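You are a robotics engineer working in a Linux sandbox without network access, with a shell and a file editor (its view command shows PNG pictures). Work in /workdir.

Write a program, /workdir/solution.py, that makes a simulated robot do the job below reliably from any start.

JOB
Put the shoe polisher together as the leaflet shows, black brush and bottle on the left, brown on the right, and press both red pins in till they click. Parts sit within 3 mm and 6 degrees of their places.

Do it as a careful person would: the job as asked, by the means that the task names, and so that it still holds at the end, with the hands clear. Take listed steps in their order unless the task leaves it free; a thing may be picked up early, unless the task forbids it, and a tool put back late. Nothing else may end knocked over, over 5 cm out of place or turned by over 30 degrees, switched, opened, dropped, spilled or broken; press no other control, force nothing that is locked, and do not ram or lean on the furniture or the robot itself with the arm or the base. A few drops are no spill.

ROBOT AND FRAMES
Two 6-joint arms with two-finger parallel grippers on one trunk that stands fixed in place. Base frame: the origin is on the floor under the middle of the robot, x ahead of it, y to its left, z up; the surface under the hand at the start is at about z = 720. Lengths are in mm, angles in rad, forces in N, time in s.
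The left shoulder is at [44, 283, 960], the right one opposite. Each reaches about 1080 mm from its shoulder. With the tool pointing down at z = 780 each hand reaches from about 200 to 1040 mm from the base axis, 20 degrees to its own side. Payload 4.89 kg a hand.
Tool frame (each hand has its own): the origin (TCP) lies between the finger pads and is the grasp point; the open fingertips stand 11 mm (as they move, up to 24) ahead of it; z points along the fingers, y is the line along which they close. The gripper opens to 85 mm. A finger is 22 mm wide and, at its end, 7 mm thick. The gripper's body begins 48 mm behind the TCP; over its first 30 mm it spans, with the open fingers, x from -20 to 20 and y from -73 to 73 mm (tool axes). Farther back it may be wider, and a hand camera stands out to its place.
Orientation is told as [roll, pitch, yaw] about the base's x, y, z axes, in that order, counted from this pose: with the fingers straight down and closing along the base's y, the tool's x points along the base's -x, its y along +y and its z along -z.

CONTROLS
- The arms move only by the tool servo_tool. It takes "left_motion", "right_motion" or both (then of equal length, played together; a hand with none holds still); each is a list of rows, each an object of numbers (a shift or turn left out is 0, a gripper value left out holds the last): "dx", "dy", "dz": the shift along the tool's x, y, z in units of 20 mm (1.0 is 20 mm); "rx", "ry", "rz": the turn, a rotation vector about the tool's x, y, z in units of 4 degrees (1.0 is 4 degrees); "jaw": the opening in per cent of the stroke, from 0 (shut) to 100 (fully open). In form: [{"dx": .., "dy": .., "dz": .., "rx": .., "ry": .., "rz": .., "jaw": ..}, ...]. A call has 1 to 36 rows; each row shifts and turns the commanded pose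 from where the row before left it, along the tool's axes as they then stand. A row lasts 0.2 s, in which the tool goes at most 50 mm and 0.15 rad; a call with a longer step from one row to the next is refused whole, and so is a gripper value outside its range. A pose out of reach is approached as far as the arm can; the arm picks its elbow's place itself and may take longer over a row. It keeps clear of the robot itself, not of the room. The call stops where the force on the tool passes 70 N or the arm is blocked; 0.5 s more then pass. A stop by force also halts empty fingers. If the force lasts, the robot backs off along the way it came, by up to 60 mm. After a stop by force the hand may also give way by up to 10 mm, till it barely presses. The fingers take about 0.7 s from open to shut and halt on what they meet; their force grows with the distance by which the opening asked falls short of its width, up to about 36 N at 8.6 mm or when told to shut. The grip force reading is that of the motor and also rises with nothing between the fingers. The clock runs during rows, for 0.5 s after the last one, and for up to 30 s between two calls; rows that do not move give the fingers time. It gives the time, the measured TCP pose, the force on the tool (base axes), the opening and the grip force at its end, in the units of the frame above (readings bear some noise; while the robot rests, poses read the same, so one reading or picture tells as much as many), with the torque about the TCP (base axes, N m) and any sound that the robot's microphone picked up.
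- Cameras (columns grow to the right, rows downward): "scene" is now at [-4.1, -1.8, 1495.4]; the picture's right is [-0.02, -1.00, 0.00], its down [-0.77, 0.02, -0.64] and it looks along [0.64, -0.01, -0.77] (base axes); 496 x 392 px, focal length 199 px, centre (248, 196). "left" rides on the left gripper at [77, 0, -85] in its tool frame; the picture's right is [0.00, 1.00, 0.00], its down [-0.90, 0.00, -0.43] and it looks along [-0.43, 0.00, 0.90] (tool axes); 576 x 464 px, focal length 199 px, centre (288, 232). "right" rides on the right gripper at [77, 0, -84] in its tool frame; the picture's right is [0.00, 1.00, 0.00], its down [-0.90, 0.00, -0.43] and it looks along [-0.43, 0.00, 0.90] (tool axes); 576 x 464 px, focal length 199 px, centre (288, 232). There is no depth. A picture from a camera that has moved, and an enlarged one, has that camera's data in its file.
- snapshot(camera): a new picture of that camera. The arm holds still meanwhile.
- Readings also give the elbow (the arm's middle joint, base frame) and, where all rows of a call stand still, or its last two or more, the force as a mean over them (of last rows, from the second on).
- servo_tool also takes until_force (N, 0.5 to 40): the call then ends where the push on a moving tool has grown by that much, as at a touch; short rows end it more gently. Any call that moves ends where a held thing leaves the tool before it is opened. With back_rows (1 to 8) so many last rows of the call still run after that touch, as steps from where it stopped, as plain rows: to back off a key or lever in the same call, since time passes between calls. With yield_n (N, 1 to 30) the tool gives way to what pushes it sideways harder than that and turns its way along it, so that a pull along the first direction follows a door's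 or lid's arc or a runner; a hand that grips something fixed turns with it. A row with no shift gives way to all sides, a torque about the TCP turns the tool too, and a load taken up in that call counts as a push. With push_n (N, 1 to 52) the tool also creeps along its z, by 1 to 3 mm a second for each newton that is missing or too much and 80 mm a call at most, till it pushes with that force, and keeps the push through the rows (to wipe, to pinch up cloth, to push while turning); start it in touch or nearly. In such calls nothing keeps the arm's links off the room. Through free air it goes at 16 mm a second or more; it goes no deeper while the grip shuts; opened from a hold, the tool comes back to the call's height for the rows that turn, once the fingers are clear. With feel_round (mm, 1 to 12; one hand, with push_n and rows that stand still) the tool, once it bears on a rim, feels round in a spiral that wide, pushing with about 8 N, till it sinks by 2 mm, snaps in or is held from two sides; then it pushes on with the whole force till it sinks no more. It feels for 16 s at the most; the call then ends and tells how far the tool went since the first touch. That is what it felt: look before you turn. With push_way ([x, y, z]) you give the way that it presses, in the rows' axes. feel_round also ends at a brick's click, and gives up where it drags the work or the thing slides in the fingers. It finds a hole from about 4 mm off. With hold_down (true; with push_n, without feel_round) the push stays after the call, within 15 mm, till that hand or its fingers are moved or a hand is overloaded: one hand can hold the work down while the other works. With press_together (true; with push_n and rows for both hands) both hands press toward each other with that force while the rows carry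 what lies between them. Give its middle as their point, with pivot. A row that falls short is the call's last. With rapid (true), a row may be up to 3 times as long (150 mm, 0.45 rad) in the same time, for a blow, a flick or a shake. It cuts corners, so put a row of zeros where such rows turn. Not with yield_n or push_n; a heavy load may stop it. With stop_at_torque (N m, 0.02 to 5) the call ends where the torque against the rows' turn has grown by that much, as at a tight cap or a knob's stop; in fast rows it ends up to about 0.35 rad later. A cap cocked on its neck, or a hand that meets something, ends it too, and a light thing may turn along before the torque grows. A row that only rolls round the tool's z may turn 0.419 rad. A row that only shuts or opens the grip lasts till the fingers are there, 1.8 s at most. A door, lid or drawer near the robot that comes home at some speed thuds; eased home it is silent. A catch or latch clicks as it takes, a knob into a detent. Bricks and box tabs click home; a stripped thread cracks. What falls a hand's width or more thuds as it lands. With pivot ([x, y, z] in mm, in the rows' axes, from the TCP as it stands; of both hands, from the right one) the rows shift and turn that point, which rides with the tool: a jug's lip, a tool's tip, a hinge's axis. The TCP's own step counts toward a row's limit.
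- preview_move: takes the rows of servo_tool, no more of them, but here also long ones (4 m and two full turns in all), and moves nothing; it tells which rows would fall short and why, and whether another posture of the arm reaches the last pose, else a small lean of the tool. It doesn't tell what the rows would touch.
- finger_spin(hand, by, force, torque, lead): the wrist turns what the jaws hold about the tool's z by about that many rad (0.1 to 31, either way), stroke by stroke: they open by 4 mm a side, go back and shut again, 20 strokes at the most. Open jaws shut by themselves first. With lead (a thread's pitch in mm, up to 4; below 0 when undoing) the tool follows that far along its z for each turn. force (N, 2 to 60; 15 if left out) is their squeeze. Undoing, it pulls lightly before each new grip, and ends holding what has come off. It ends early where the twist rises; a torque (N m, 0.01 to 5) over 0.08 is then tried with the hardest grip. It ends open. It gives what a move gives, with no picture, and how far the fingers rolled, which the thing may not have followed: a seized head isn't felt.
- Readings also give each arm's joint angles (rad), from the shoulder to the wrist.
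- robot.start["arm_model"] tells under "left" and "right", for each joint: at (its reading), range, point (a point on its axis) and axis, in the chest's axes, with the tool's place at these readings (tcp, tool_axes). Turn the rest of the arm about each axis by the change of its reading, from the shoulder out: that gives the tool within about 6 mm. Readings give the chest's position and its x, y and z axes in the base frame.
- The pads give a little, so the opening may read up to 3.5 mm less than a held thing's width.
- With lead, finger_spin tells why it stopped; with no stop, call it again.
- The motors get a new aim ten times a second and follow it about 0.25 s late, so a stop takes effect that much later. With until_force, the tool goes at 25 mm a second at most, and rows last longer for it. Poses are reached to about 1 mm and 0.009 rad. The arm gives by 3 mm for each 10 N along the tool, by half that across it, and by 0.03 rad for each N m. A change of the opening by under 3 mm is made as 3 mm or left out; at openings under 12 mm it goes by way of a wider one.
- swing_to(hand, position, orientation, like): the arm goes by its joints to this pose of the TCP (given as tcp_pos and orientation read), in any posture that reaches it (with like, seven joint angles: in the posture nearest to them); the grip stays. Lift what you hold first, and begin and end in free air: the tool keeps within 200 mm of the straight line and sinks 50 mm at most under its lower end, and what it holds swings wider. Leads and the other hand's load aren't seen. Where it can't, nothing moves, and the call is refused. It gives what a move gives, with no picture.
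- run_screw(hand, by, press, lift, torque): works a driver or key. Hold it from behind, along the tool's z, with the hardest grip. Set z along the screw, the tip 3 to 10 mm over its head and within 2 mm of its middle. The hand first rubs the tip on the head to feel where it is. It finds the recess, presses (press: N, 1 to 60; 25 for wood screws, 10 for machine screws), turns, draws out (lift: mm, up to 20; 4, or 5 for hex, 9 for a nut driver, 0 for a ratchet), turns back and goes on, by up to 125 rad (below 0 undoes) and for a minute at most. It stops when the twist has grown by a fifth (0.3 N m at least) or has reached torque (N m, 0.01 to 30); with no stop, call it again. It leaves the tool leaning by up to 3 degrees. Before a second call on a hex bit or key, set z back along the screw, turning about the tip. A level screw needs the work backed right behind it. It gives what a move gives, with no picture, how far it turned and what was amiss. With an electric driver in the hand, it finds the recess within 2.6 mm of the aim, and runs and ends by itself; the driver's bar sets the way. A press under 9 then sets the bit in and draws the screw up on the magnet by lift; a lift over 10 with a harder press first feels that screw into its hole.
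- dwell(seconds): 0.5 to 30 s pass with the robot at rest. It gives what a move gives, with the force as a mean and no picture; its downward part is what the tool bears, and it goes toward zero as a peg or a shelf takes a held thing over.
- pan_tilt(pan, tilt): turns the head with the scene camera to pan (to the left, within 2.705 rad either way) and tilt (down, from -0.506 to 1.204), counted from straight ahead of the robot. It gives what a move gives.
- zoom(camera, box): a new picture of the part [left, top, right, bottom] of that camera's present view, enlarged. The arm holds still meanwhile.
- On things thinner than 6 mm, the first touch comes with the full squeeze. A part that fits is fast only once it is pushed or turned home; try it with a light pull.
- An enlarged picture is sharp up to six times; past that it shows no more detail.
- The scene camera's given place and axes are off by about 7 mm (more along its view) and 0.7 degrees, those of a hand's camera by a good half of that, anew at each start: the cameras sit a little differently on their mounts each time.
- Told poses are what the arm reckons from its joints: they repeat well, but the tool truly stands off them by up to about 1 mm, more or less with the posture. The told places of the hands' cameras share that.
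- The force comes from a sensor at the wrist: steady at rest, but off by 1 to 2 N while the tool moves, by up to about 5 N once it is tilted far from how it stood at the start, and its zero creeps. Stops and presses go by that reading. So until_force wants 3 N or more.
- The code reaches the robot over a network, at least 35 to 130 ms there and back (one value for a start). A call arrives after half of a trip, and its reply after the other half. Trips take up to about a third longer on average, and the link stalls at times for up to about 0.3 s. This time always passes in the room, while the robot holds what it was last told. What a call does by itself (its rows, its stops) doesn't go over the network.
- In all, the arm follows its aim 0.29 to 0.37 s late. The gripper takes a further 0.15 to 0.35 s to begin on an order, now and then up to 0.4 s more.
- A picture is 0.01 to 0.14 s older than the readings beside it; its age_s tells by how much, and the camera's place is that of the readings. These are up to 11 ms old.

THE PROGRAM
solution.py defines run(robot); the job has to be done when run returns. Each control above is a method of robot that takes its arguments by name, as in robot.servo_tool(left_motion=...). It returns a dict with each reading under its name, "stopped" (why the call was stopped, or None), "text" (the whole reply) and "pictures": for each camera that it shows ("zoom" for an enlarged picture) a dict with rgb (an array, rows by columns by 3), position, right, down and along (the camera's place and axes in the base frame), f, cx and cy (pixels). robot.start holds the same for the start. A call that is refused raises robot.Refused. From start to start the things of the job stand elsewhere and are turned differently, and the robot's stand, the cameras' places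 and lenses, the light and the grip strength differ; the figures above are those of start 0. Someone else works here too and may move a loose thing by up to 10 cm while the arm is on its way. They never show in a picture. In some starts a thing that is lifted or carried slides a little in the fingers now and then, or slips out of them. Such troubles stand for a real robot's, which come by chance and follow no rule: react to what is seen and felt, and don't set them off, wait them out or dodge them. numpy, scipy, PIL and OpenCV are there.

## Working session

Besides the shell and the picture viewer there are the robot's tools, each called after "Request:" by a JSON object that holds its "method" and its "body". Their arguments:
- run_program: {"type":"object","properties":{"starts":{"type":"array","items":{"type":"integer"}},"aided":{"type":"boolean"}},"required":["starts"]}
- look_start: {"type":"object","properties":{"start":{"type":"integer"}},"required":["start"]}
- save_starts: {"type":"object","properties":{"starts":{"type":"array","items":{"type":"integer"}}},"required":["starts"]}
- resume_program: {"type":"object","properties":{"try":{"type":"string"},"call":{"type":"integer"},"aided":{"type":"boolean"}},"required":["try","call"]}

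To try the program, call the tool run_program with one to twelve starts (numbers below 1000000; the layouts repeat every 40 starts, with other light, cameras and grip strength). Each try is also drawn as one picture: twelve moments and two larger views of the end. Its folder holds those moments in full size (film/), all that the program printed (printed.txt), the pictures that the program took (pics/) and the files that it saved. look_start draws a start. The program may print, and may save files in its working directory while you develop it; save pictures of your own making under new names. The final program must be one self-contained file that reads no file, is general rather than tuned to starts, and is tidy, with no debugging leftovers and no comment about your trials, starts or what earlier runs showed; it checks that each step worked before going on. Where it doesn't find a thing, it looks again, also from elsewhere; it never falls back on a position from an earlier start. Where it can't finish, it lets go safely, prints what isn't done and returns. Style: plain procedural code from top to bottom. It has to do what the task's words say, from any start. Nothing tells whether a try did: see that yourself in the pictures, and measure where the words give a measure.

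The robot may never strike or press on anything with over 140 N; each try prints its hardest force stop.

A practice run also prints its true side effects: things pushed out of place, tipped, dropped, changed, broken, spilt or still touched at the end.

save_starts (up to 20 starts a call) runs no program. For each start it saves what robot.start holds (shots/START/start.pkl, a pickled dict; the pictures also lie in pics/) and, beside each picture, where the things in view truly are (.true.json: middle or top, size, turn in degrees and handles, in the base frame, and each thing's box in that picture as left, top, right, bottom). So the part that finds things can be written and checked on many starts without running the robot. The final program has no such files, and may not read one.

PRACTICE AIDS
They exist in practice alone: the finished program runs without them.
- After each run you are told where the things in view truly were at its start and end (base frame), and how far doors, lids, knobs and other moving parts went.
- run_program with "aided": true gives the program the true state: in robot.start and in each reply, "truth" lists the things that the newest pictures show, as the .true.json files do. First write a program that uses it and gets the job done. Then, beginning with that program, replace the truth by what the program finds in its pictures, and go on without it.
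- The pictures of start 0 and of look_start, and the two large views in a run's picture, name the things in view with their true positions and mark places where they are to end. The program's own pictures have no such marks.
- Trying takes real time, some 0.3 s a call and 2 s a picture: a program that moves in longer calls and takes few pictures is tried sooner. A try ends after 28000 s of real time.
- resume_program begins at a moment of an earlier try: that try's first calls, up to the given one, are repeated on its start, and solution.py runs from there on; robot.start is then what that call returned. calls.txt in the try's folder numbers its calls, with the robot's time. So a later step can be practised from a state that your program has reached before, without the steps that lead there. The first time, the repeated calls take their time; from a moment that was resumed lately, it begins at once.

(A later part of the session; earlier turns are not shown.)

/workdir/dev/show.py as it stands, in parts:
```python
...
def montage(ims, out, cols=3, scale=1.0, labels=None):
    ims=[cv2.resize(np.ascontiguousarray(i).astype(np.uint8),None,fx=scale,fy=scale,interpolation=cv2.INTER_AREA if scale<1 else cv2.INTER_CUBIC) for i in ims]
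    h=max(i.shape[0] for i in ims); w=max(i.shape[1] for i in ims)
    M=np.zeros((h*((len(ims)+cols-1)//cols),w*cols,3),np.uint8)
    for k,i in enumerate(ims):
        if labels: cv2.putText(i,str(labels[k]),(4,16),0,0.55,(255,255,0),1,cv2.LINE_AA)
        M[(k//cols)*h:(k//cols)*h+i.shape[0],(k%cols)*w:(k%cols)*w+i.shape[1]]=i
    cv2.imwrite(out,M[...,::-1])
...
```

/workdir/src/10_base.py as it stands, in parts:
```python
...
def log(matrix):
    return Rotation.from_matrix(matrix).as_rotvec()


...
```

```bash
cd /workdir && ls -la . src dev runs && cat src/10_base.py src/20_motion.py
```

```text
.:
total 56
drwxr-xr-x  9 agent agent  4096 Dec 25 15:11 .
drwxr-xr-x 22 root  root   4096 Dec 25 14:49 ..
drwxr-xr-x  2 agent agent  4096 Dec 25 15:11 dev
-rw-r--r--  1 agent agent   529 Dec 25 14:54 mont.py
drwxr-xr-x  2 agent agent  4096 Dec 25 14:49 pics
drwxr-xr-x 21 agent agent  4096 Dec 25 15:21 runs
drwxr-xr-x 22 agent agent  4096 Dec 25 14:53 shots
-rw-r--r--  1 agent agent 10128 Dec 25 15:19 solution.py
drwxr-xr-x  2 agent agent  4096 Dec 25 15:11 src
drwxr-xr-x  3 agent agent  4096 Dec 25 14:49 start0
drwxr-xr-x  2 agent agent  4096 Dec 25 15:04 v

dev:
total 56
drwxr-xr-x 2 agent agent 4096 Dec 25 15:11 .
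drwxr-xr-x 9 agent agent 4096 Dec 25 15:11 ..
-rw-r--r-- 1 agent agent 1570 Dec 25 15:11 dbg.py
-rw-r--r-- 1 agent agent 2445 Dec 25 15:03 m_body.py
-rw-r--r-- 1 agent agent 1349 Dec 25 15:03 m_body2.py
-rw-r--r-- 1 agent agent  933 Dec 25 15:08 m_grip.py
-rw-r--r-- 1 agent agent 2249 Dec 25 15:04 m_guard.py
-rw-r--r-- 1 agent agent 2436 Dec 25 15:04 m_parts.py
-rw-r--r-- 1 agent agent 4737 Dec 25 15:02 meas.py
-rw-r--r-- 1 agent agent 2689 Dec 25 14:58 mini.py
-rw-r--r-- 1 agent agent  744 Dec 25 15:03 q.pkl
-rw-r--r-- 1 agent agent 1246 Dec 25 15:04 q2.pkl
-rw-r--r-- 1 agent agent  956 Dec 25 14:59 show.py

runs:
total 84
drwxr-xr-x 21 agent agent 4096 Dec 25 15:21 .
drwxr-xr-x  9 agent agent 4096 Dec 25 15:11 ..
drwxr-xr-x  4 agent agent 4096 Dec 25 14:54 002_start0
drwxr-xr-x  4 agent agent 4096 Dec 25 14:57 003_start0
drwxr-xr-x  4 agent agent 4096 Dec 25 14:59 004_start0
drwxr-xr-x  4 agent agent 4096 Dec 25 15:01 005_start0
drwxr-xr-x  4 agent agent 4096 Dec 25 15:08 006_start0
drwxr-xr-x  4 agent agent 4096 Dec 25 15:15 007_start2
drwxr-xr-x  4 agent agent 4096 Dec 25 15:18 008_start2
drwxr-xr-x  4 agent agent 4096 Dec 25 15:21 009_start1
drwxr-xr-x  4 agent agent 4096 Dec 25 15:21 009_start12
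drwxr-xr-x  4 agent agent 4096 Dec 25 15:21 009_start14
drwxr-xr-x  4 agent agent 4096 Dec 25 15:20 009_start15
drwxr-xr-x  4 agent agent 4096 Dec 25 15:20 009_start16
drwxr-xr-x  4 agent agent 4096 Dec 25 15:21 009_start18
drwxr-xr-x  4 agent agent 4096 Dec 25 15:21 009_start19
drwxr-xr-x  4 agent agent 4096 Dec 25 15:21 009_start3
drwxr-xr-x  4 agent agent 4096 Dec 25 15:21 009_start4
drwxr-xr-x  4 agent agent 4096 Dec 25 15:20 009_start6
drwxr-xr-x  4 agent agent 4096 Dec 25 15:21 009_start7
drwxr-xr-x  4 agent agent 4096 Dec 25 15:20 009_start8

src:
total 20
drwxr-xr-x 2 agent agent 4096 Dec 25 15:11 .
drwxr-xr-x 9 agent agent 4096 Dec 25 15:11 ..
-rw-r--r-- 1 agent agent 1843 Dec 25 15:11 10_base.py
-rw-r--r-- 1 agent agent 4963 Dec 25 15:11 20_motion.py
"""Assembles the shoe polisher in the leaflet's order.

Both hand cameras are calibrated on the polisher. Every part is found by fitting
its shape to pictures, gripped in a way that is checked against a model of the
table, measured again in the fingers, fitted by feel and checked in its place.
Lengths are in mm, angles in rad unless a name says degrees.
"""
import cv2
import numpy as np
from scipy.spatial.transform import Rotation

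HANDS = ('left', 'right')
SIDE = {'left': 1, 'right': -1}
X, Y, Z = np.eye(3)
DOWN = np.diag([-1.0, 1.0, -1.0])

state = {}


# ---------------------------------------------------------------- geometry

def vec(*values):
    return np.array(values, float)


def unit(v):
    return v / np.maximum(np.linalg.norm(v, axis=-1, keepdims=True), 1e-9)


def turn(axis, degrees):
    return Rotation.from_rotvec(np.radians(degrees) * np.asarray(axis, float)).as_matrix()


def exp(rotvec):
    return Rotation.from_rotvec(rotvec).as_matrix()


def log(matrix):
    return Rotation.from_matrix(matrix).as_rotvec()


def swing(a, b):
    """The shortest rotation that takes direction a to direction b."""
    axis = np.cross(a, b)
    if np.linalg.norm(axis) < 1e-6:
        return np.eye(3) if a @ b > 0 else turn(unit(np.cross(a, vec(0.3, 0.5, 0.8))), 180)
    return exp(unit(axis) * np.arctan2(np.linalg.norm(axis), a @ b))


def frame(position=(0, 0, 0), axes=np.eye(3)):
    pose = np.eye(4)
    pose[:3, :3], pose[:3, 3] = axes, position
    return pose


def inv(pose):
    return frame(-pose[:3, :3].T @ pose[:3, 3], pose[:3, :3].T)


def apply(pose, points):
    return np.asarray(points, float) @ pose[:3, :3].T + pose[:3, 3]


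def shifted(pose, shift):
    return frame(pose[:3, 3] + shift, pose[:3, :3])


def degrees_between(a, b):
    return np.degrees(np.arccos(np.clip(unit(a) @ unit(b), -1, 1)))


# ---------------------------------------------------------------- arm

SHOULDER = vec(60, 420, 960)
WRIST_OFFSET, UPPER_ARM, FOREARM, WRIST_LINK, TOOL_LENGTH = 134, 425, 392, 100, 242


def posture(hand, pose):
    """Wrist roll and the arm's joint places for a tool pose, or None if it is out of easy reach."""
    mirror = vec(1, SIDE[hand], 1)
    along, across = pose[:3, 2] * mirror, pose[:3, 0] * mirror
    wrist = pose[:3, 3] * mirror - TOOL_LENGTH * along
    offset = wrist - SHOULDER
    radius = np.hypot(offset[0], offset[1])
    if radius < 210 or wrist[0] < 190:
        return None
    bearing = np.arctan2(offset[1], offset[0]) + np.arcsin(WRIST_OFFSET / radius)
    ahead, normal = vec(np.cos(bearing), np.sin(bearing), 0), vec(-np.sin(bearing), np.cos(bearing), 0)
    link = np.cross(along, normal)
    if np.linalg.norm(link) < 0.4:
        return None
    link = unit(link)
    knuckle = wrist - WRIST_LINK * link + WRIST_OFFSET * normal
    out, up = (knuckle - SHOULDER) @ ahead, knuckle[2] - SHOULDER[2]
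    span = np.hypot(out, up)
    if not 230 < span < UPPER_ARM + FOREARM - 8 or out < 60:
        return None
    lift = np.arctan2(up, out) + np.arccos((UPPER_ARM ** 2 + span ** 2 - FOREARM ** 2) / (2 * UPPER_ARM * span))
    elbow = SHOULDER + UPPER_ARM * (np.cos(lift) * ahead + np.sin(lift) * Z)
    roll = np.arctan2(np.cross(link, across) @ along, -link @ across)
    if abs(roll) > 2.97:
        return None
    return {'roll': roll, 'bearing': bearing,
            'joints': np.array([wrist, wrist - WRIST_LINK * link, knuckle, elbow]) * mirror}


def tool(hand):
    """The measured pose of a tool."""
    reply = state['reply']
    axes = Rotation.from_euler('xyz', reply[hand + '_orientation']).as_matrix() @ DOWN
    return frame(reply[hand + '_tcp_pos'], axes)


def gap(hand):
    return state['reply'][hand + '_finger_gap']


def force(hand):
    return np.array(state['reply'][hand + '_contact_force'])


def between(hand, start, end, step=35.0, step_degrees=7.0):
    """Poses on the straight way from start to end; the wrist rolls the way its joint allows."""
    lean = [log(swing(-Z, pose[:3, 2])) for pose in (start, end)]
    upright = [exp(-tilt) @ pose[:3, :3] @ DOWN for tilt, pose in zip(lean, (start, end))]
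    yaw = [np.arctan2(axes[1, 0], axes[0, 0]) for axes in upright]
    spin = (yaw[1] - yaw[0] + np.pi) % (2 * np.pi) - np.pi
    arms = [posture(hand, pose) for pose in (start, end)]
    if all(arms):
        wanted = SIDE[hand] * sum(sign * (arm['roll'] + arm['bearing']) for sign, arm in zip((-1, 1), arms))
        spin += 2 * np.pi * np.round((wanted - spin) / (2 * np.pi))
    shift = end[:3, 3] - start[:3, 3]
    angle = np.degrees(np.hypot(spin, np.linalg.norm(lean[1] - lean[0])))
    count = int(np.ceil(max(np.linalg.norm(shift) / step, angle / step_degrees, 0.5)))
    return [frame(start[:3, 3] + t * shift,
                  exp(lean[0] + t * (lean[1] - lean[0])) @ exp(Z * (yaw[0] + t * spin)) @ DOWN)
            for t in np.arange(1, count + 1) / count]


def play(hand, poses, opening=None, **options):
    """Runs the tool through closely spaced poses and keeps track of its commanded pose."""
    for first in range(0, len(poses), 36):
        rows, aim = [], state['aim'][hand]
        for pose in poses[first:first + 36]:
            step = inv(aim) @ pose
            values = [*step[:3, 3] / 20, *np.degrees(log(step[:3, :3])) / 4]
            rows.append(dict(zip(('dx', 'dy', 'dz', 'rx', 'ry', 'rz'), (round(float(v), 5) for v in values))))
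            aim = pose
        if opening is not None:
            rows[0]['jaw'] = float(np.clip(opening / 0.85, 0, 100))
        reply = state['reply'] = state['robot'].servo_tool(**{hand + '_motion': rows}, **options)
        state['heard'] += reply['text'].lower()
        now = tool(hand)
        if reply['stopped'] or 'push_n' in options or 'yield_n' in options:
            state['aim'][hand] = now
            return reply['stopped']
        if np.linalg.norm(force(hand)) < 4:
            miss, twist = now[:3, 3] - aim[:3, 3], log(now[:3, :3] @ aim[:3, :3].T)
            aim = frame(aim[:3, 3] + miss - np.clip(miss, -0.55, 0.55),
                        exp(twist - np.clip(twist, -0.005, 0.005)) @ aim[:3, :3])
        state['aim'][hand] = aim
    return None


def move(hand, *targets, step=35.0, opening=None, rest=0, **options):
    """Goes through the target poses in straight lines; returns why it stopped early, if it did."""
    poses = [state['aim'][hand]]
    for target in targets:
        poses += between(hand, poses[-1], target, step)
    return play(hand, poses[1:] + poses[-1:] * rest, opening, **options)


def set_jaw(hand, opening):
    rows = 3 + int(abs(opening - gap(hand)) / 22)
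    return play(hand, [state['aim'][hand]] * rows, opening)


def begin(robot):
    state.clear()
    state.update(robot=robot, reply=robot.start, heard='')
    state['aim'] = {hand: tool(hand) for hand in HANDS}
```

```bash
cd /workdir && cat dev/dbg.py dev/show.py dev/meas.py dev/mini.py; cat solution.py | tail -80
```

```text
import pickle
LOG = []
def say(h, label=''):
    r = state['reply']; t = tool(h)
    extra = [l for l in r['text'].split('\n') if not l.startswith(('left', 'right', 'chest', 'head', 'time_s'))]
    print(f"{label:12s} t{r['time_s']} p{np.round(t[:3,3],1)} F{r[h+'_contact_force']} T{r[h+'_torque']} gap {gap(h)} {r[h+'_gripper_force']} {extra}")
def snap(h, P=None, half=80, tag=''):
    rb = state['robot']
    if P is None: r = rb.snapshot(camera=h)
    else:
        q = apply(inv(tool(h)), P) - vec(77, 0, -85); z = q @ vec(-0.4305, 0, 0.9026)
        u, v = 288 + 199.4 * q[1] / z, 232 + 199.4 * (q @ vec(-0.9026, 0, -0.4305)) / z
        w = half; hh = w * 464 / 576; u = np.clip(u, w, 576 - w); v = np.clip(v, hh, 464 - hh)
        r = rb.zoom(camera=h, box=[float(a) for a in (u - w, v - hh, u + w, v + hh)])
    pic = dict(list(r['pictures'].values())[0]); pic.update(tag=tag, hand=h, truth=r.get('truth'))
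    if h != 'scene': t = tool(h); pic.update(tcp=t[:3, 3], R=t[:3, :3], gap=gap(h))
    LOG.append(pic); return r.get('truth')
def tr(name, near, h='scene'):
    T = [t for t in snap(h) if name in t['name']]; LOG.pop()
    if not T: print('   truth', name, 'not seen'); return None
    t = min(T, key=lambda t: np.linalg.norm(np.array(t['centre']) - near)); print('   truth', t['name'], t['centre'], t['yaw'], t['tilt']); return t
def save(): pickle.dump(LOG, open('log.pkl', 'wb'))
def P(p, yaw=0, roll=0, pitch=0): return frame(p, turn(X, roll) @ turn(Y, pitch) @ turn(Z, yaw) @ DOWN)
def tipz(g): return 11 + np.sqrt(57.15**2 - (g/2 - 5.2)**2) - 43.3
import sys, pickle, numpy as np, cv2
def montage(ims, out, cols=3, scale=1.0, labels=None):
    ims=[cv2.resize(np.ascontiguousarray(i).astype(np.uint8),None,fx=scale,fy=scale,interpolation=cv2.INTER_AREA if scale<1 else cv2.INTER_CUBIC) for i in ims]
    h=max(i.shape[0] for i in ims); w=max(i.shape[1] for i in ims)
    M=np.zeros((h*((len(ims)+cols-1)//cols),w*cols,3),np.uint8)
    for k,i in enumerate(ims):
        if labels: cv2.putText(i,str(labels[k]),(4,16),0,0.55,(255,255,0),1,cv2.LINE_AA)
        M[(k//cols)*h:(k//cols)*h+i.shape[0],(k%cols)*w:(k%cols)*w+i.shape[1]]=i
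    cv2.imwrite(out,M[...,::-1])
if __name__=='__main__':
    L=pickle.load(open(sys.argv[1]+'/log.pkl','rb'))
    sel=sys.argv[2].split(',')
    idx=[i for i,p in enumerate(L) if p['tag'] in sel or str(i) in sel]
    montage([L[i]['rgb'] for i in idx],sys.argv[5] if len(sys.argv)>5 else 'v/a.png',int(sys.argv[3]),float(sys.argv[4]),[f"{i} {L[i]['tag']}" for i in idx])
"""Offline measuring tool: parametric edge fits over many views."""
import numpy as np, cv2, pickle, sys
from scipy.spatial.transform import Rotation as Ro
from scipy.ndimage import map_coordinates
sys.path.insert(0,'/workdir/dev')
from show import montage
def rot(v): return Ro.from_rotvec(v).as_matrix()
def cam(v,q):
    h=v['hand'][0]
    A=np.array([v['right'],v['down'],v['along']]).T
    u,_,w=np.linalg.svd(A); A=u@w
    t=np.array([q.get(h+k,0) for k in ('tx','ty','tz')]); r=np.array([q.get(h+k,0) for k in ('rx','ry','rz')])
    return np.array(v['position'])+A@t, A@rot(np.radians(r))
def proj(v,q,P):
    c,A=cam(v,q); d=(P-c)@A
    z=np.maximum(d[:,2],1)
    return np.stack([v['cx']+v['f']*d[:,0]/z, v['cy']+v['f']*d[:,1]/z],1)+q.get('po',-0.5), z
def line(a,b,n=12,m=0.08):
    a=np.array(a,float);b=np.array(b,float); t=np.linspace(m,1-m,n)[:,None]
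    return a+(b-a)*t, np.tile((b-a)/np.linalg.norm(b-a),(n,1))
def basis(ax):
    ax=np.array(ax,float); ax/=np.linalg.norm(ax)
    e=np.cross(ax,[0.31,0.52,0.11]); e/=np.linalg.norm(e); return ax,e,np.cross(ax,e)
def circle(c,ax,r,n=32):
    ax,e,g=basis(ax); t=np.linspace(0,2*np.pi,n,endpoint=False)[:,None]
    return np.array(c)+r*(e*np.cos(t)+g*np.sin(t)), -e*np.sin(t)+g*np.cos(t)
def sil(a,b,r,eye,n=12):
    a=np.array(a,float);b=np.array(b,float); ax=(b-a)/np.linalg.norm(b-a)
    d=eye-a; d=d-ax*(d@ax); D=np.linalg.norm(d); e=d/D; g=np.cross(ax,e); c=min(r/D,1); s=np.sqrt(1-c*c)
    return [line(a+r*(e*c+k*g*s),b+r*(e*c+k*g*s),n) for k in (1,-1)]
def hidden(P,eye,boxes):
    out=np.zeros(len(P),bool)
    for b in boxes:
        lo,hi=np.array(b[0],float),np.array(b[1],float); p=P; e=eye
        if len(b)>2: p=(P-b[3])@b[2]; e=(eye-b[3])@b[2]
        d=e-p; d=np.where(abs(d)<1e-9,1e-9,d)
        t0=(lo-p)/d; t1=(hi-p)/d
        a=np.minimum(t0,t1).max(1); z=np.maximum(t0,t1).min(1)
        out|=(z>np.maximum(a,0.002))&(a<1)
    return out
def fit(views,model,q,free,searches=(4,3,2,1.2,0.8,0.6),sig=None,out=None,cols=4,scale=0.7):
    q=dict(q); q0=dict(q); sig=sig or {}
    for v in views:
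        if 'sm' not in v: v['sm']=cv2.GaussianBlur(np.sqrt(v['rgb'].astype(np.float32)),(0,0),1.0)
    def pts(q,v):
        eye=cam(v,q)[0]; C,vis=model(q,eye)
        return np.vstack([c[0] for c in C]),np.vstack([c[1] for c in C]),vis,eye
    for L in searches:
        obs=[]
        for v in views:
            P,T,vis,eye=pts(q,v); u,z=proj(v,q,P); t=proj(v,q,P+T*0.1)[0]-u; t/=np.linalg.norm(t,axis=1)[:,None]+1e-9
            n=np.stack([-t[:,1],t[:,0]],1); H,W=v['rgb'].shape[:2]
            gr=[([-30,-75,-90],[30,-41,14],v['R'],v['tcp']),([-30,41,-90],[30,75,14],v['R'],v['tcp']),([-35,-75,-150],[35,75,-45],v['R'],v['tcp'])]
            ok=vis(P)&(u[:,0]>8)&(u[:,0]<W-8)&(u[:,1]>8)&(u[:,1]<H-8)&(z>20)&~hidden(P,eye,gr)
            r=np.maximum(2.,L*v['f']/z); s=np.linspace(-1,1,41)[None]*r[:,None]
            def samp(o):
                return np.stack([sum(map_coordinates(v['sm'][...,c],[u[:,1,None]+(s+o)*n[:,1,None]+k*t[:,1,None],u[:,0,None]+(s+o)*n[:,0,None]+k*t[:,0,None]],order=1,mode='nearest') for k in (-2,0,2))/3 for c in range(3)],-1)
            g=np.linalg.norm(samp(0.7)-samp(-0.7),axis=2)
            gw=g*np.exp(-0.5*np.linspace(-1,1,41)**2*0.3)
            k=gw.argmax(1); I=np.arange(len(k)); ok&=(k>0)&(k<40)&(g[I,k]>0.35); k=np.clip(k,1,39)
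            a,b,c=g[I,k-1],g[I,k],g[I,k+1]; d=np.clip(0.5*(a-c)/np.minimum(a-2*b+c,-1e-9),-1,1)
            obs.append((ok,u+n*(s[I,k]+d*r/20)[:,None],n,z/v['f']))
        def res(q):
            return np.concatenate([(((proj(v,q,pts(q,v)[0])[0]-tg)*n).sum(1)*w)[ok] for v,(ok,tg,n,w) in zip(views,obs)])
        for it in range(2):
            r=res(q); J=np.stack([(res({**q,k:q[k]+1e-3})-r)/1e-3 for k in free],1)
            dx=np.zeros(len(free)); pw=np.array([1/sig.get(k,20.) for k in free]); pr=np.array([q[k]-q0[k] for k in free])
            for _ in range(6):
                e=r+J@dx; w=1/(1+(e/(0.3*L))**2)/0.5**2
                Hs=J.T@(J*w[:,None])+np.diag(pw**2); dx=-np.linalg.solve(Hs,J.T@(w*r)+pw**2*pr)
            for k,d in zip(free,dx): q[k]+=d
        r=res(q); print('L',L,'n',len(r),'med',np.round(np.median(abs(r)),3))
    sd=np.sqrt(np.diag(np.linalg.inv(Hs)))
    print(' '.join(f'{k}={q[k]:.2f}({s:.2f})' for k,s in zip(free,sd)))
    if out:
        ims=[]
        for v,(ok,tg,n,w) in zip(views,obs):
            im=v['rgb'].copy(); P,T,vis,eye=pts(q,v); u=proj(v,q,P)[0]
            for a,o,s in zip(u,ok,vis(P)):
                if s and abs(a).max()<2000: cv2.circle(im,tuple(np.round(a*8).astype(int).tolist()),11,(255,255,0) if o else (255,0,255),-1,cv2.LINE_AA,3)
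            ims.append(im)
        montage(ims,out,cols,scale)
    return q
import numpy as np, pickle
from scipy.spatial.transform import Rotation as Ro
R0 = np.diag([-1.0, 1.0, -1.0])
def rot(v): return Ro.from_rotvec(v).as_matrix()
def rvec(R): return Ro.from_matrix(R).as_rotvec()
def rpy(r, p, y): return Ro.from_euler('xyz', np.radians([r, p, y])).as_matrix() @ R0
S = {}
def pose(h):
    r = S['r']
    return np.array(r[h + '_tcp_pos']), Ro.from_euler('xyz', r[h + '_orientation']).as_matrix() @ R0
def rows_to(p0, R0_, p1, R1, step=40., turn=0.13, jaw=None):
    w = rvec(R0_.T @ R1)
    n = int(max(1, np.ceil(np.linalg.norm(p1 - p0) / step), np.ceil(np.linalg.norm(w) / turn)))
    rows = []
    R = R0_
    for i in range(n):
        d = R.T @ (p1 - p0) / n / 20
        t = np.degrees(w / n) / 4
        row = dict(dx=float(d[0]), dy=float(d[1]), dz=float(d[2]), rx=float(t[0]), ry=float(t[1]), rz=float(t[2]))
        if jaw is not None: row['jaw'] = float(jaw / 85 * 100)
        rows.append(row)
        R = R @ rot(w / n)
    return rows
def go(h, p, R=None, step=40., jaw=None, tail=0, **kw):
    p0, R0_ = pose(h)
    if R is None: R = R0_
    rows = rows_to(p0, R0_, np.array(p, float), R, step, jaw=jaw) + [{'dx': 0}] * tail
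    r = S['robot'].servo_tool(**{h + '_motion': rows}, **kw)
    S['r'] = r
    q, Q = pose(h)
    print(h, 't', r['time_s'], 'err', np.round(q - p, 1), np.round(np.degrees(rvec(Q @ R.T)), 2), 'F', r[h + '_contact_force'], 'T', r[h + '_torque'], 'gap', r[h + '_finger_gap'], r[h + '_gripper_force'], r['stopped'], list(r.get('pictures', {})), r.get('sound'))
    return r
def proj(pic, P):
    d = np.array(P, float) - pic['position']
    z = d @ pic['along']
    return np.stack([pic['cx'] + pic['f'] * (d @ pic['right']) / z, pic['cy'] + pic['f'] * (d @ pic['down']) / z], -1)
LOG = []
def shot(h, box=None, tag=''):
    r = S['robot'].zoom(camera=h, box=[float(v) for v in box]) if box is not None else S['robot'].snapshot(camera=h)
    pic = dict(list(r['pictures'].values())[0])
    pic['tag'] = tag; pic['hand'] = h
    if h != 'scene': pic['tcp'], pic['R'] = pose(h)
    pic['truth'] = r.get('truth')
    LOG.append(pic)
    return pic
def save(): pickle.dump(LOG, open('log.pkl', 'wb'))
CAM = np.array([77., 0, -85]); CA = np.array([-0.4305, 0, 0.9026])
def camto(h, c, R, **kw):
    return go(h, np.array(c, float) - R @ CAM, R, tail=2, **kw)
def zoomat(h, P, half, tag=''):
    p, R = pose(h)
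    pic = dict(position=p + R @ CAM, along=R @ CA, right=R[:, 1], down=R @ np.array([-0.9026, 0, -0.4305]), f=199.4, cx=288, cy=232)
    u, v = proj(pic, P)
    w = max(48, half); hh = w * 464 / 576
    u = np.clip(u, w, 576 - w); v = np.clip(v, hh, 464 - hh)
    return shot(h, [u - w, v - hh, u + w, v + hh], tag)
        if reply['stopped'] or 'push_n' in options or 'yield_n' in options:
            state['aim'][hand] = now
            return reply['stopped']
        if np.linalg.norm(force(hand)) < 4:
            miss, twist = now[:3, 3] - aim[:3, 3], log(now[:3, :3] @ aim[:3, :3].T)
            aim = frame(aim[:3, 3] + miss - np.clip(miss, -0.55, 0.55),
                        exp(twist - np.clip(twist, -0.005, 0.005)) @ aim[:3, :3])
        state['aim'][hand] = aim
    return None


def move(hand, *targets, step=35.0, opening=None, rest=0, **options):
    """Goes through the target poses in straight lines; returns why it stopped early, if it did."""
    poses = [state['aim'][hand]]
    for target in targets:
        poses += between(hand, poses[-1], target, step)
    return play(hand, poses[1:] + poses[-1:] * rest, opening, **options)


def set_jaw(hand, opening):
    rows = 3 + int(abs(opening - gap(hand)) / 22)
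    return play(hand, [state['aim'][hand]] * rows, opening)


def begin(robot):
    state.clear()
    state.update(robot=robot, reply=robot.start, heard='')
    state['aim'] = {hand: tool(hand) for hand in HANDS}


import pickle
LOG = []
def say(h, label=''):
    r = state['reply']; t = tool(h)
    extra = [l for l in r['text'].split('\n') if not l.startswith(('left', 'right', 'chest', 'head', 'time_s'))]
    print(f"{label:12s} t{r['time_s']} p{np.round(t[:3,3],1)} F{r[h+'_contact_force']} T{r[h+'_torque']} gap {gap(h)} {r[h+'_gripper_force']} {extra}")
def snap(h, P=None, half=80, tag=''):
    rb = state['robot']
    if P is None: r = rb.snapshot(camera=h)
    else:
        q = apply(inv(tool(h)), P) - vec(77, 0, -85); z = q @ vec(-0.4305, 0, 0.9026)
        u, v = 288 + 199.4 * q[1] / z, 232 + 199.4 * (q @ vec(-0.9026, 0, -0.4305)) / z
        w = half; hh = w * 464 / 576; u = np.clip(u, w, 576 - w); v = np.clip(v, hh, 464 - hh)
        r = rb.zoom(camera=h, box=[float(a) for a in (u - w, v - hh, u + w, v + hh)])
    pic = dict(list(r['pictures'].values())[0]); pic.update(tag=tag, hand=h, truth=r.get('truth'))
    if h != 'scene': t = tool(h); pic.update(tcp=t[:3, 3], R=t[:3, :3], gap=gap(h))
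    LOG.append(pic); return r.get('truth')
def tr(name, near, h='scene'):
    T = [t for t in snap(h) if name in t['name']]; LOG.pop()
    if not T: print('   truth', name, 'not seen'); return None
    t = min(T, key=lambda t: np.linalg.norm(np.array(t['centre']) - near)); print('   truth', t['name'], t['centre'], t['yaw'], t['tilt']); return t
def save(): pickle.dump(LOG, open('log.pkl', 'wb'))
def P(p, yaw=0, roll=0, pitch=0): return frame(p, turn(X, roll) @ turn(Y, pitch) @ turn(Z, yaw) @ DOWN)
def tipz(g): return 11 + np.sqrt(57.15**2 - (g/2 - 5.2)**2) - 43.3
CAM = vec(77, 0, -85)
def zbox(h, box, tag):
    r = state['robot'].zoom(camera=h, box=box); state['reply'] = r if 'left_tcp_pos' in r else state['reply']
    pic = dict(list(r['pictures'].values())[0]); pic.update(tag=tag, hand=h, truth=r.get('truth'))
    if h != 'scene': t = tool(h); pic.update(tcp=t[:3, 3], R=t[:3, :3], gap=gap(h))
    LOG.append(pic)
def run(robot):
    begin(robot)
    F = np.array([t['centre'] for t in robot.start['truth'] if 'spacer' in t['name']]); M = vec(F[:, 0].mean() + 15, F[:, 1].mean(), 729)
    for h in HANDS: move(h, P([480, SIDE[h] * 520, 1050]))
    robot.pan_tilt(pan=0, tilt=0.85)
    zbox('scene', [120, 100, 376, 302], 'scene')
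    for h in HANDS:
        s = SIDE[h]
        for k, (c, o, wide) in enumerate([((0, 440, 330), dict(yaw=-90, roll=-15), 1), ((-30, 190, 350), dict(), 1), ((-230, 200, 260), dict(pitch=-30), 1), ((70, 110, 270), dict(yaw=160), 0), ((0, 20, 270), dict(yaw=90), 0)]):
            R = P([0, 0, 0], yaw=s * o.get('yaw', 0), roll=s * o.get('roll', 0), pitch=o.get('pitch', 0))[:3, :3]
            A = frame(M + vec(c[0], s * c[1], c[2]) - R @ CAM, R)
            if not posture(h, A): print('unreachable', h, k); continue
            move(h, A, rest=2)
            if np.linalg.norm(tool(h)[:3, 3] - A[:3, 3]) > 2: say(h, 'short')
            d = np.linalg.norm(vec(*c) - vec(0, 60, 70))
            snap(h, M + vec(0, s * 60, 70), min(200, 199 * 150 / d), 'cal')
            if wide: zbox(h, [70, 0, 506, 351], 'wide')
        move(h, P([480, s * 520, 1050]))
    save()
    print(M, {(t['name'], tuple(t['centre']), t['yaw'], tuple(t['size'])) for p in LOG for t in p['truth'] if not any(w in t['name'] for w in ('flange', 'wheel', 'buff', 'spacer', 'guard', 'pin', 'bottle'))})
```

```bash
cd /workdir && python3 dev/show.py runs/009_start4 0,1,2,3,4,5,6,7,8 3 0.9 v/a.png && python3 - <<'E'
import pickle
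L=pickle.load(open('runs/009_start4/log.pkl','rb'))
for i,p in enumerate(L): print(i,p['tag'],p['hand'],p['rgb'].shape,p['f'],p['cx'],p['cy'],p['position'], list(p.keys())[:0])
print(L[0].keys())
for t in L[0]['truth']: print(t)
E
```

```text
0 scene scene (392, 496, 3) 412.8 248.0 186.3 [  -2.4   -0.  1497.8] []
1 cal left (464, 576, 3) 885.3 288.2 -9.8 [ 599.6  469.3 1060.1] []
2 wide left (464, 576, 3) 263.4 288.0 306.5 [ 599.6  469.3 1060.1] []
3 cal left (464, 576, 3) 596.5 583.4 442.8 [ 570.3  220.7 1079.4] []
4 wide left (464, 576, 3) 263.4 288.0 306.5 [ 570.3  220.7 1079.4] []
5 cal left (464, 576, 3) 633.8 584.6 287.5 [370.1 230.6 990.5] []
6 wide left (464, 576, 3) 263.4 288.0 306.5 [370.1 230.6 990.6] []
7 cal left (464, 576, 3) 392.3 288.3 330.6 [ 599.7   50.3 1000.2] []
8 cal right (464, 576, 3) 885.3 288.4 -8.4 [ 598.7 -409.2 1058.8] []
9 wide right (464, 576, 3) 263.4 288.0 306.5 [ 598.7 -409.2 1058.8] []
10 cal right (464, 576, 3) 596.6 -3.6 441.2 [ 569.7 -159.5 1079.4] []
11 wide right (464, 576, 3) 263.4 288.0 306.5 [ 569.7 -159.5 1079.4] []
12 cal right (464, 576, 3) 633.8 -8.6 289.4 [ 369.  -169.9  990. ] []
13 wide right (464, 576, 3) 263.4 288.0 306.5 [ 369.  -169.9  990. ] []
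14 cal right (464, 576, 3) 392.3 287.1 330.6 [598.6  10.8 999.3] []
dict_keys(['position', 'right', 'down', 'along', 'f', 'cx', 'cy', 'age_s', 'rgb', 'tag', 'hand', 'truth'])
{'name': 'metal flange', 'centre': [585.0, 320.0, 747.0], 'size': [37.0, 37.0, 8.0], 'yaw': 0.0, 'tilt': 90, 'foot_top_z': [729.0, 766.0]}
{'name': 'black brush wheel', 'centre': [695.0, 365.0, 772.0], 'size': [87.0, 87.0, 30.0], 'yaw': 0.0, 'tilt': 90, 'foot_top_z': [729.0, 816.0]}
{'name': 'yellow spacer', 'centre': [585.0, 420.0, 742.0], 'size': [25.0, 25.0, 16.0], 'yaw': 180.0, 'tilt': 90, 'foot_top_z': [729.0, 754.0]}
{'name': 'felt buff', 'centre': [695.0, 432.0, 771.0], 'size': [83.0, 83.0, 22.0], 'yaw': 0.0, 'tilt': 90, 'foot_top_z': [729.0, 812.0]}
{'name': 'metal flange', 'centre': [585.0, 370.0, 747.0], 'size': [37.0, 37.0, 8.0], 'yaw': 0.0, 'tilt': 90, 'foot_top_z': [729.0, 766.0]}
{'name': 'green splash guard', 'centre': [624.0, 272.0, 736.0], 'size': [88.0, 56.0, 122.0], 'yaw': -75.0, 'tilt': 65, 'foot_top_z': [685.0, 787.0]}
{'name': 'black cream bottle', 'centre': [448.0, 237.0, 766.0], 'size': [34.0, 34.0, 75.0], 'yaw': 75.0, 'tilt': 0, 'foot_top_z': [729.0, 804.0]}
{'name': 'metal flange', 'centre': [585.0, -262.0, 748.0], 'size': [37.0, 37.0, 8.0], 'yaw': 90.0, 'tilt': 95, 'foot_top_z': [729.0, 766.0]}
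{'name': 'brown brush wheel', 'centre': [695.0, -305.0, 772.0], 'size': [87.0, 87.0, 30.0], 'yaw': 0.0, 'tilt': 90, 'foot_top_z': [729.0, 816.0]}
{'name': 'yellow spacer', 'centre': [585.0, -360.0, 742.0], 'size': [25.0, 25.0, 16.0], 'yaw': 180.0, 'tilt': 90, 'foot_top_z': [729.0, 754.0]}
{'name': 'felt buff', 'centre': [695.0, -372.0, 771.0], 'size': [83.0, 83.0, 22.0], 'yaw': 0.0, 'tilt': 90, 'foot_top_z': [729.0, 812.0]}
{'name': 'metal flange', 'centre': [585.0, -310.0, 747.0], 'size': [37.0, 37.0, 8.0], 'yaw': 0.0, 'tilt': 90, 'foot_top_z': [729.0, 766.0]}
{'name': 'green splash guard', 'centre': [639.0, -211.0, 750.0], 'size': [88.0, 56.0, 122.0], 'yaw': -76.0, 'tilt': 64, 'foot_top_z': [684.0, 817.0]}
{'name': 'brown cream bottle', 'centre': [526.0, -246.0, 766.0], 'size': [34.0, 34.0, 75.0], 'yaw': -4.0, 'tilt': 0, 'foot_top_z': [729.0, 804.0]}
{'name': 'red locking pin', 'centre': [411.0, 348.0, 736.0], 'size': [14.0, 14.0, 36.0], 'yaw': -81.0, 'tilt': 90, 'foot_top_z': [727.0, 744.0]}
{'name': 'red locking pin', 'centre': [537.0, -354.0, 736.0], 'size': [14.0, 14.0, 36.0], 'yaw': 40.0, 'tilt': 90, 'foot_top_z': [727.0, 744.0]}
```

View /workdir/v/a.png

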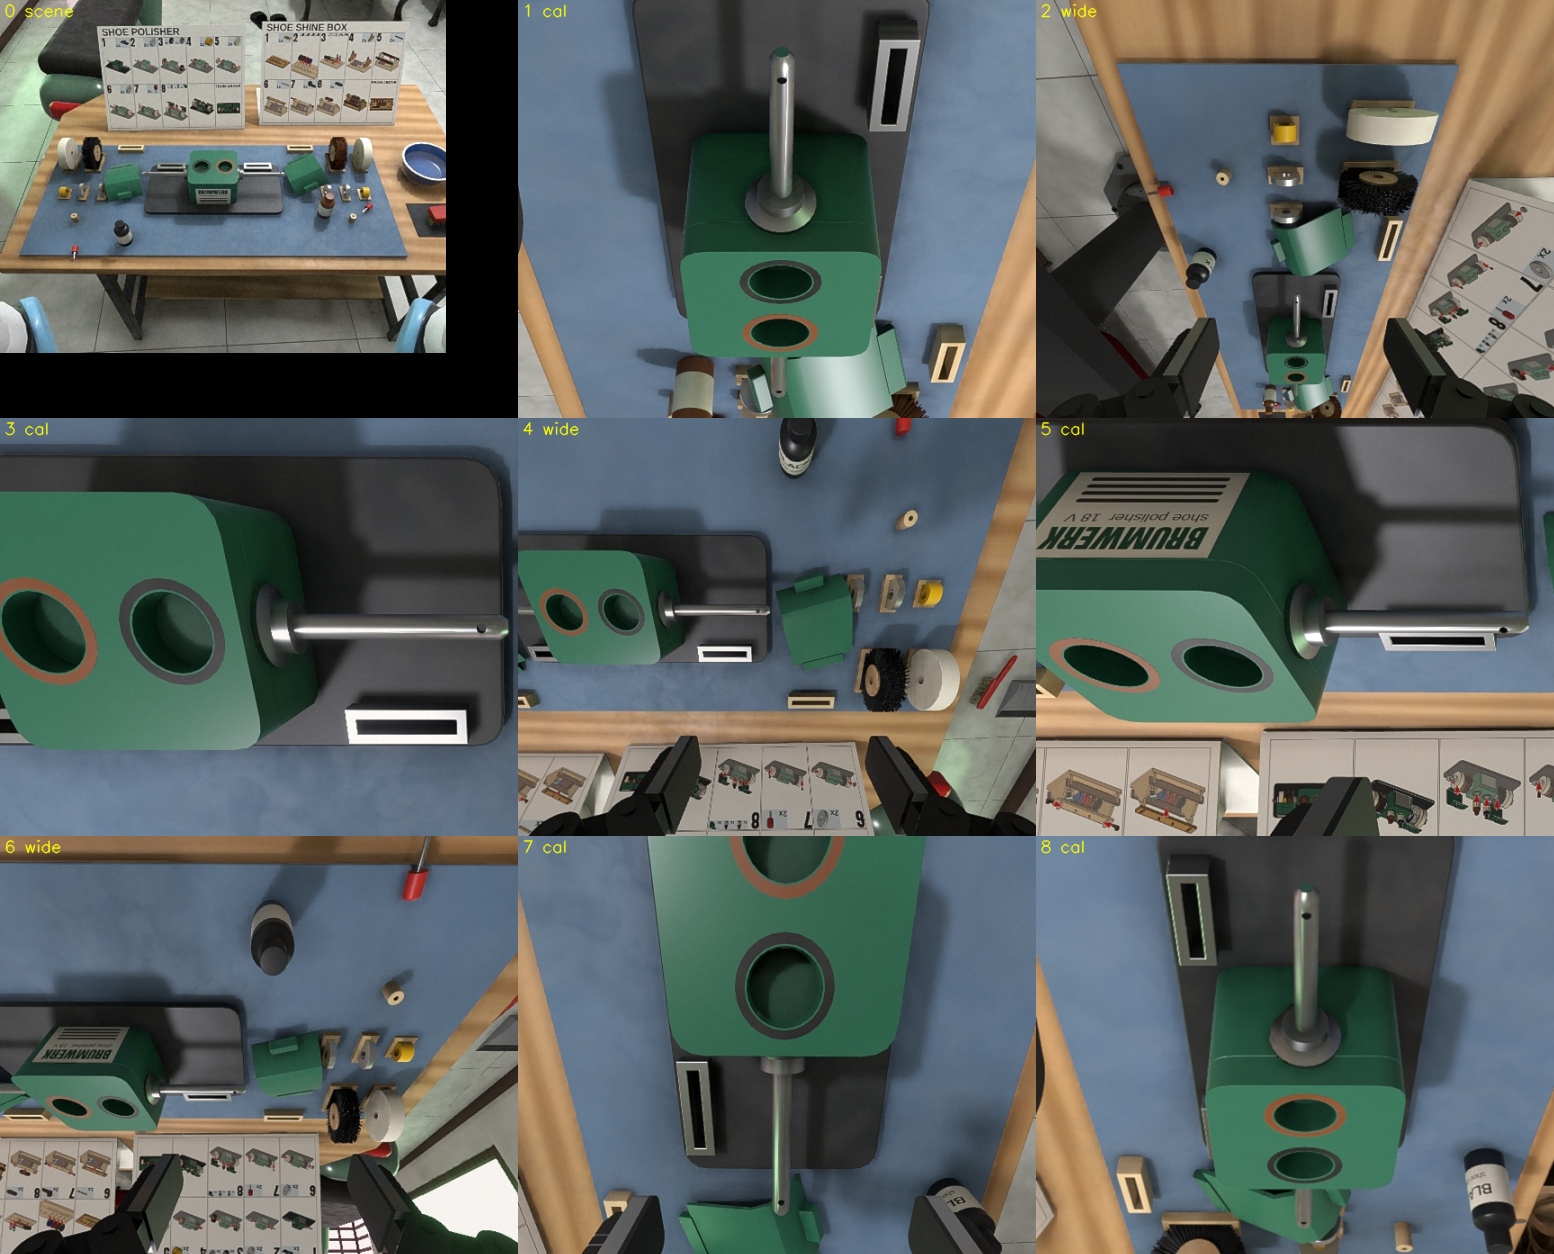

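```bash
cd /workdir && python3 - <<'E'
import pickle,sys,glob
sys.path.insert(0,'dev')
from show import montage
S=[1,3,4,6,7,8,12,14,15,16,18,19]
ims=[pickle.load(open(f'runs/009_start{s}/log.pkl','rb'))[0]['rgb'][20:330] for s in S]
montage(ims,'v/a.png',3,1.25,S)
E
```

```text
(no output)
```

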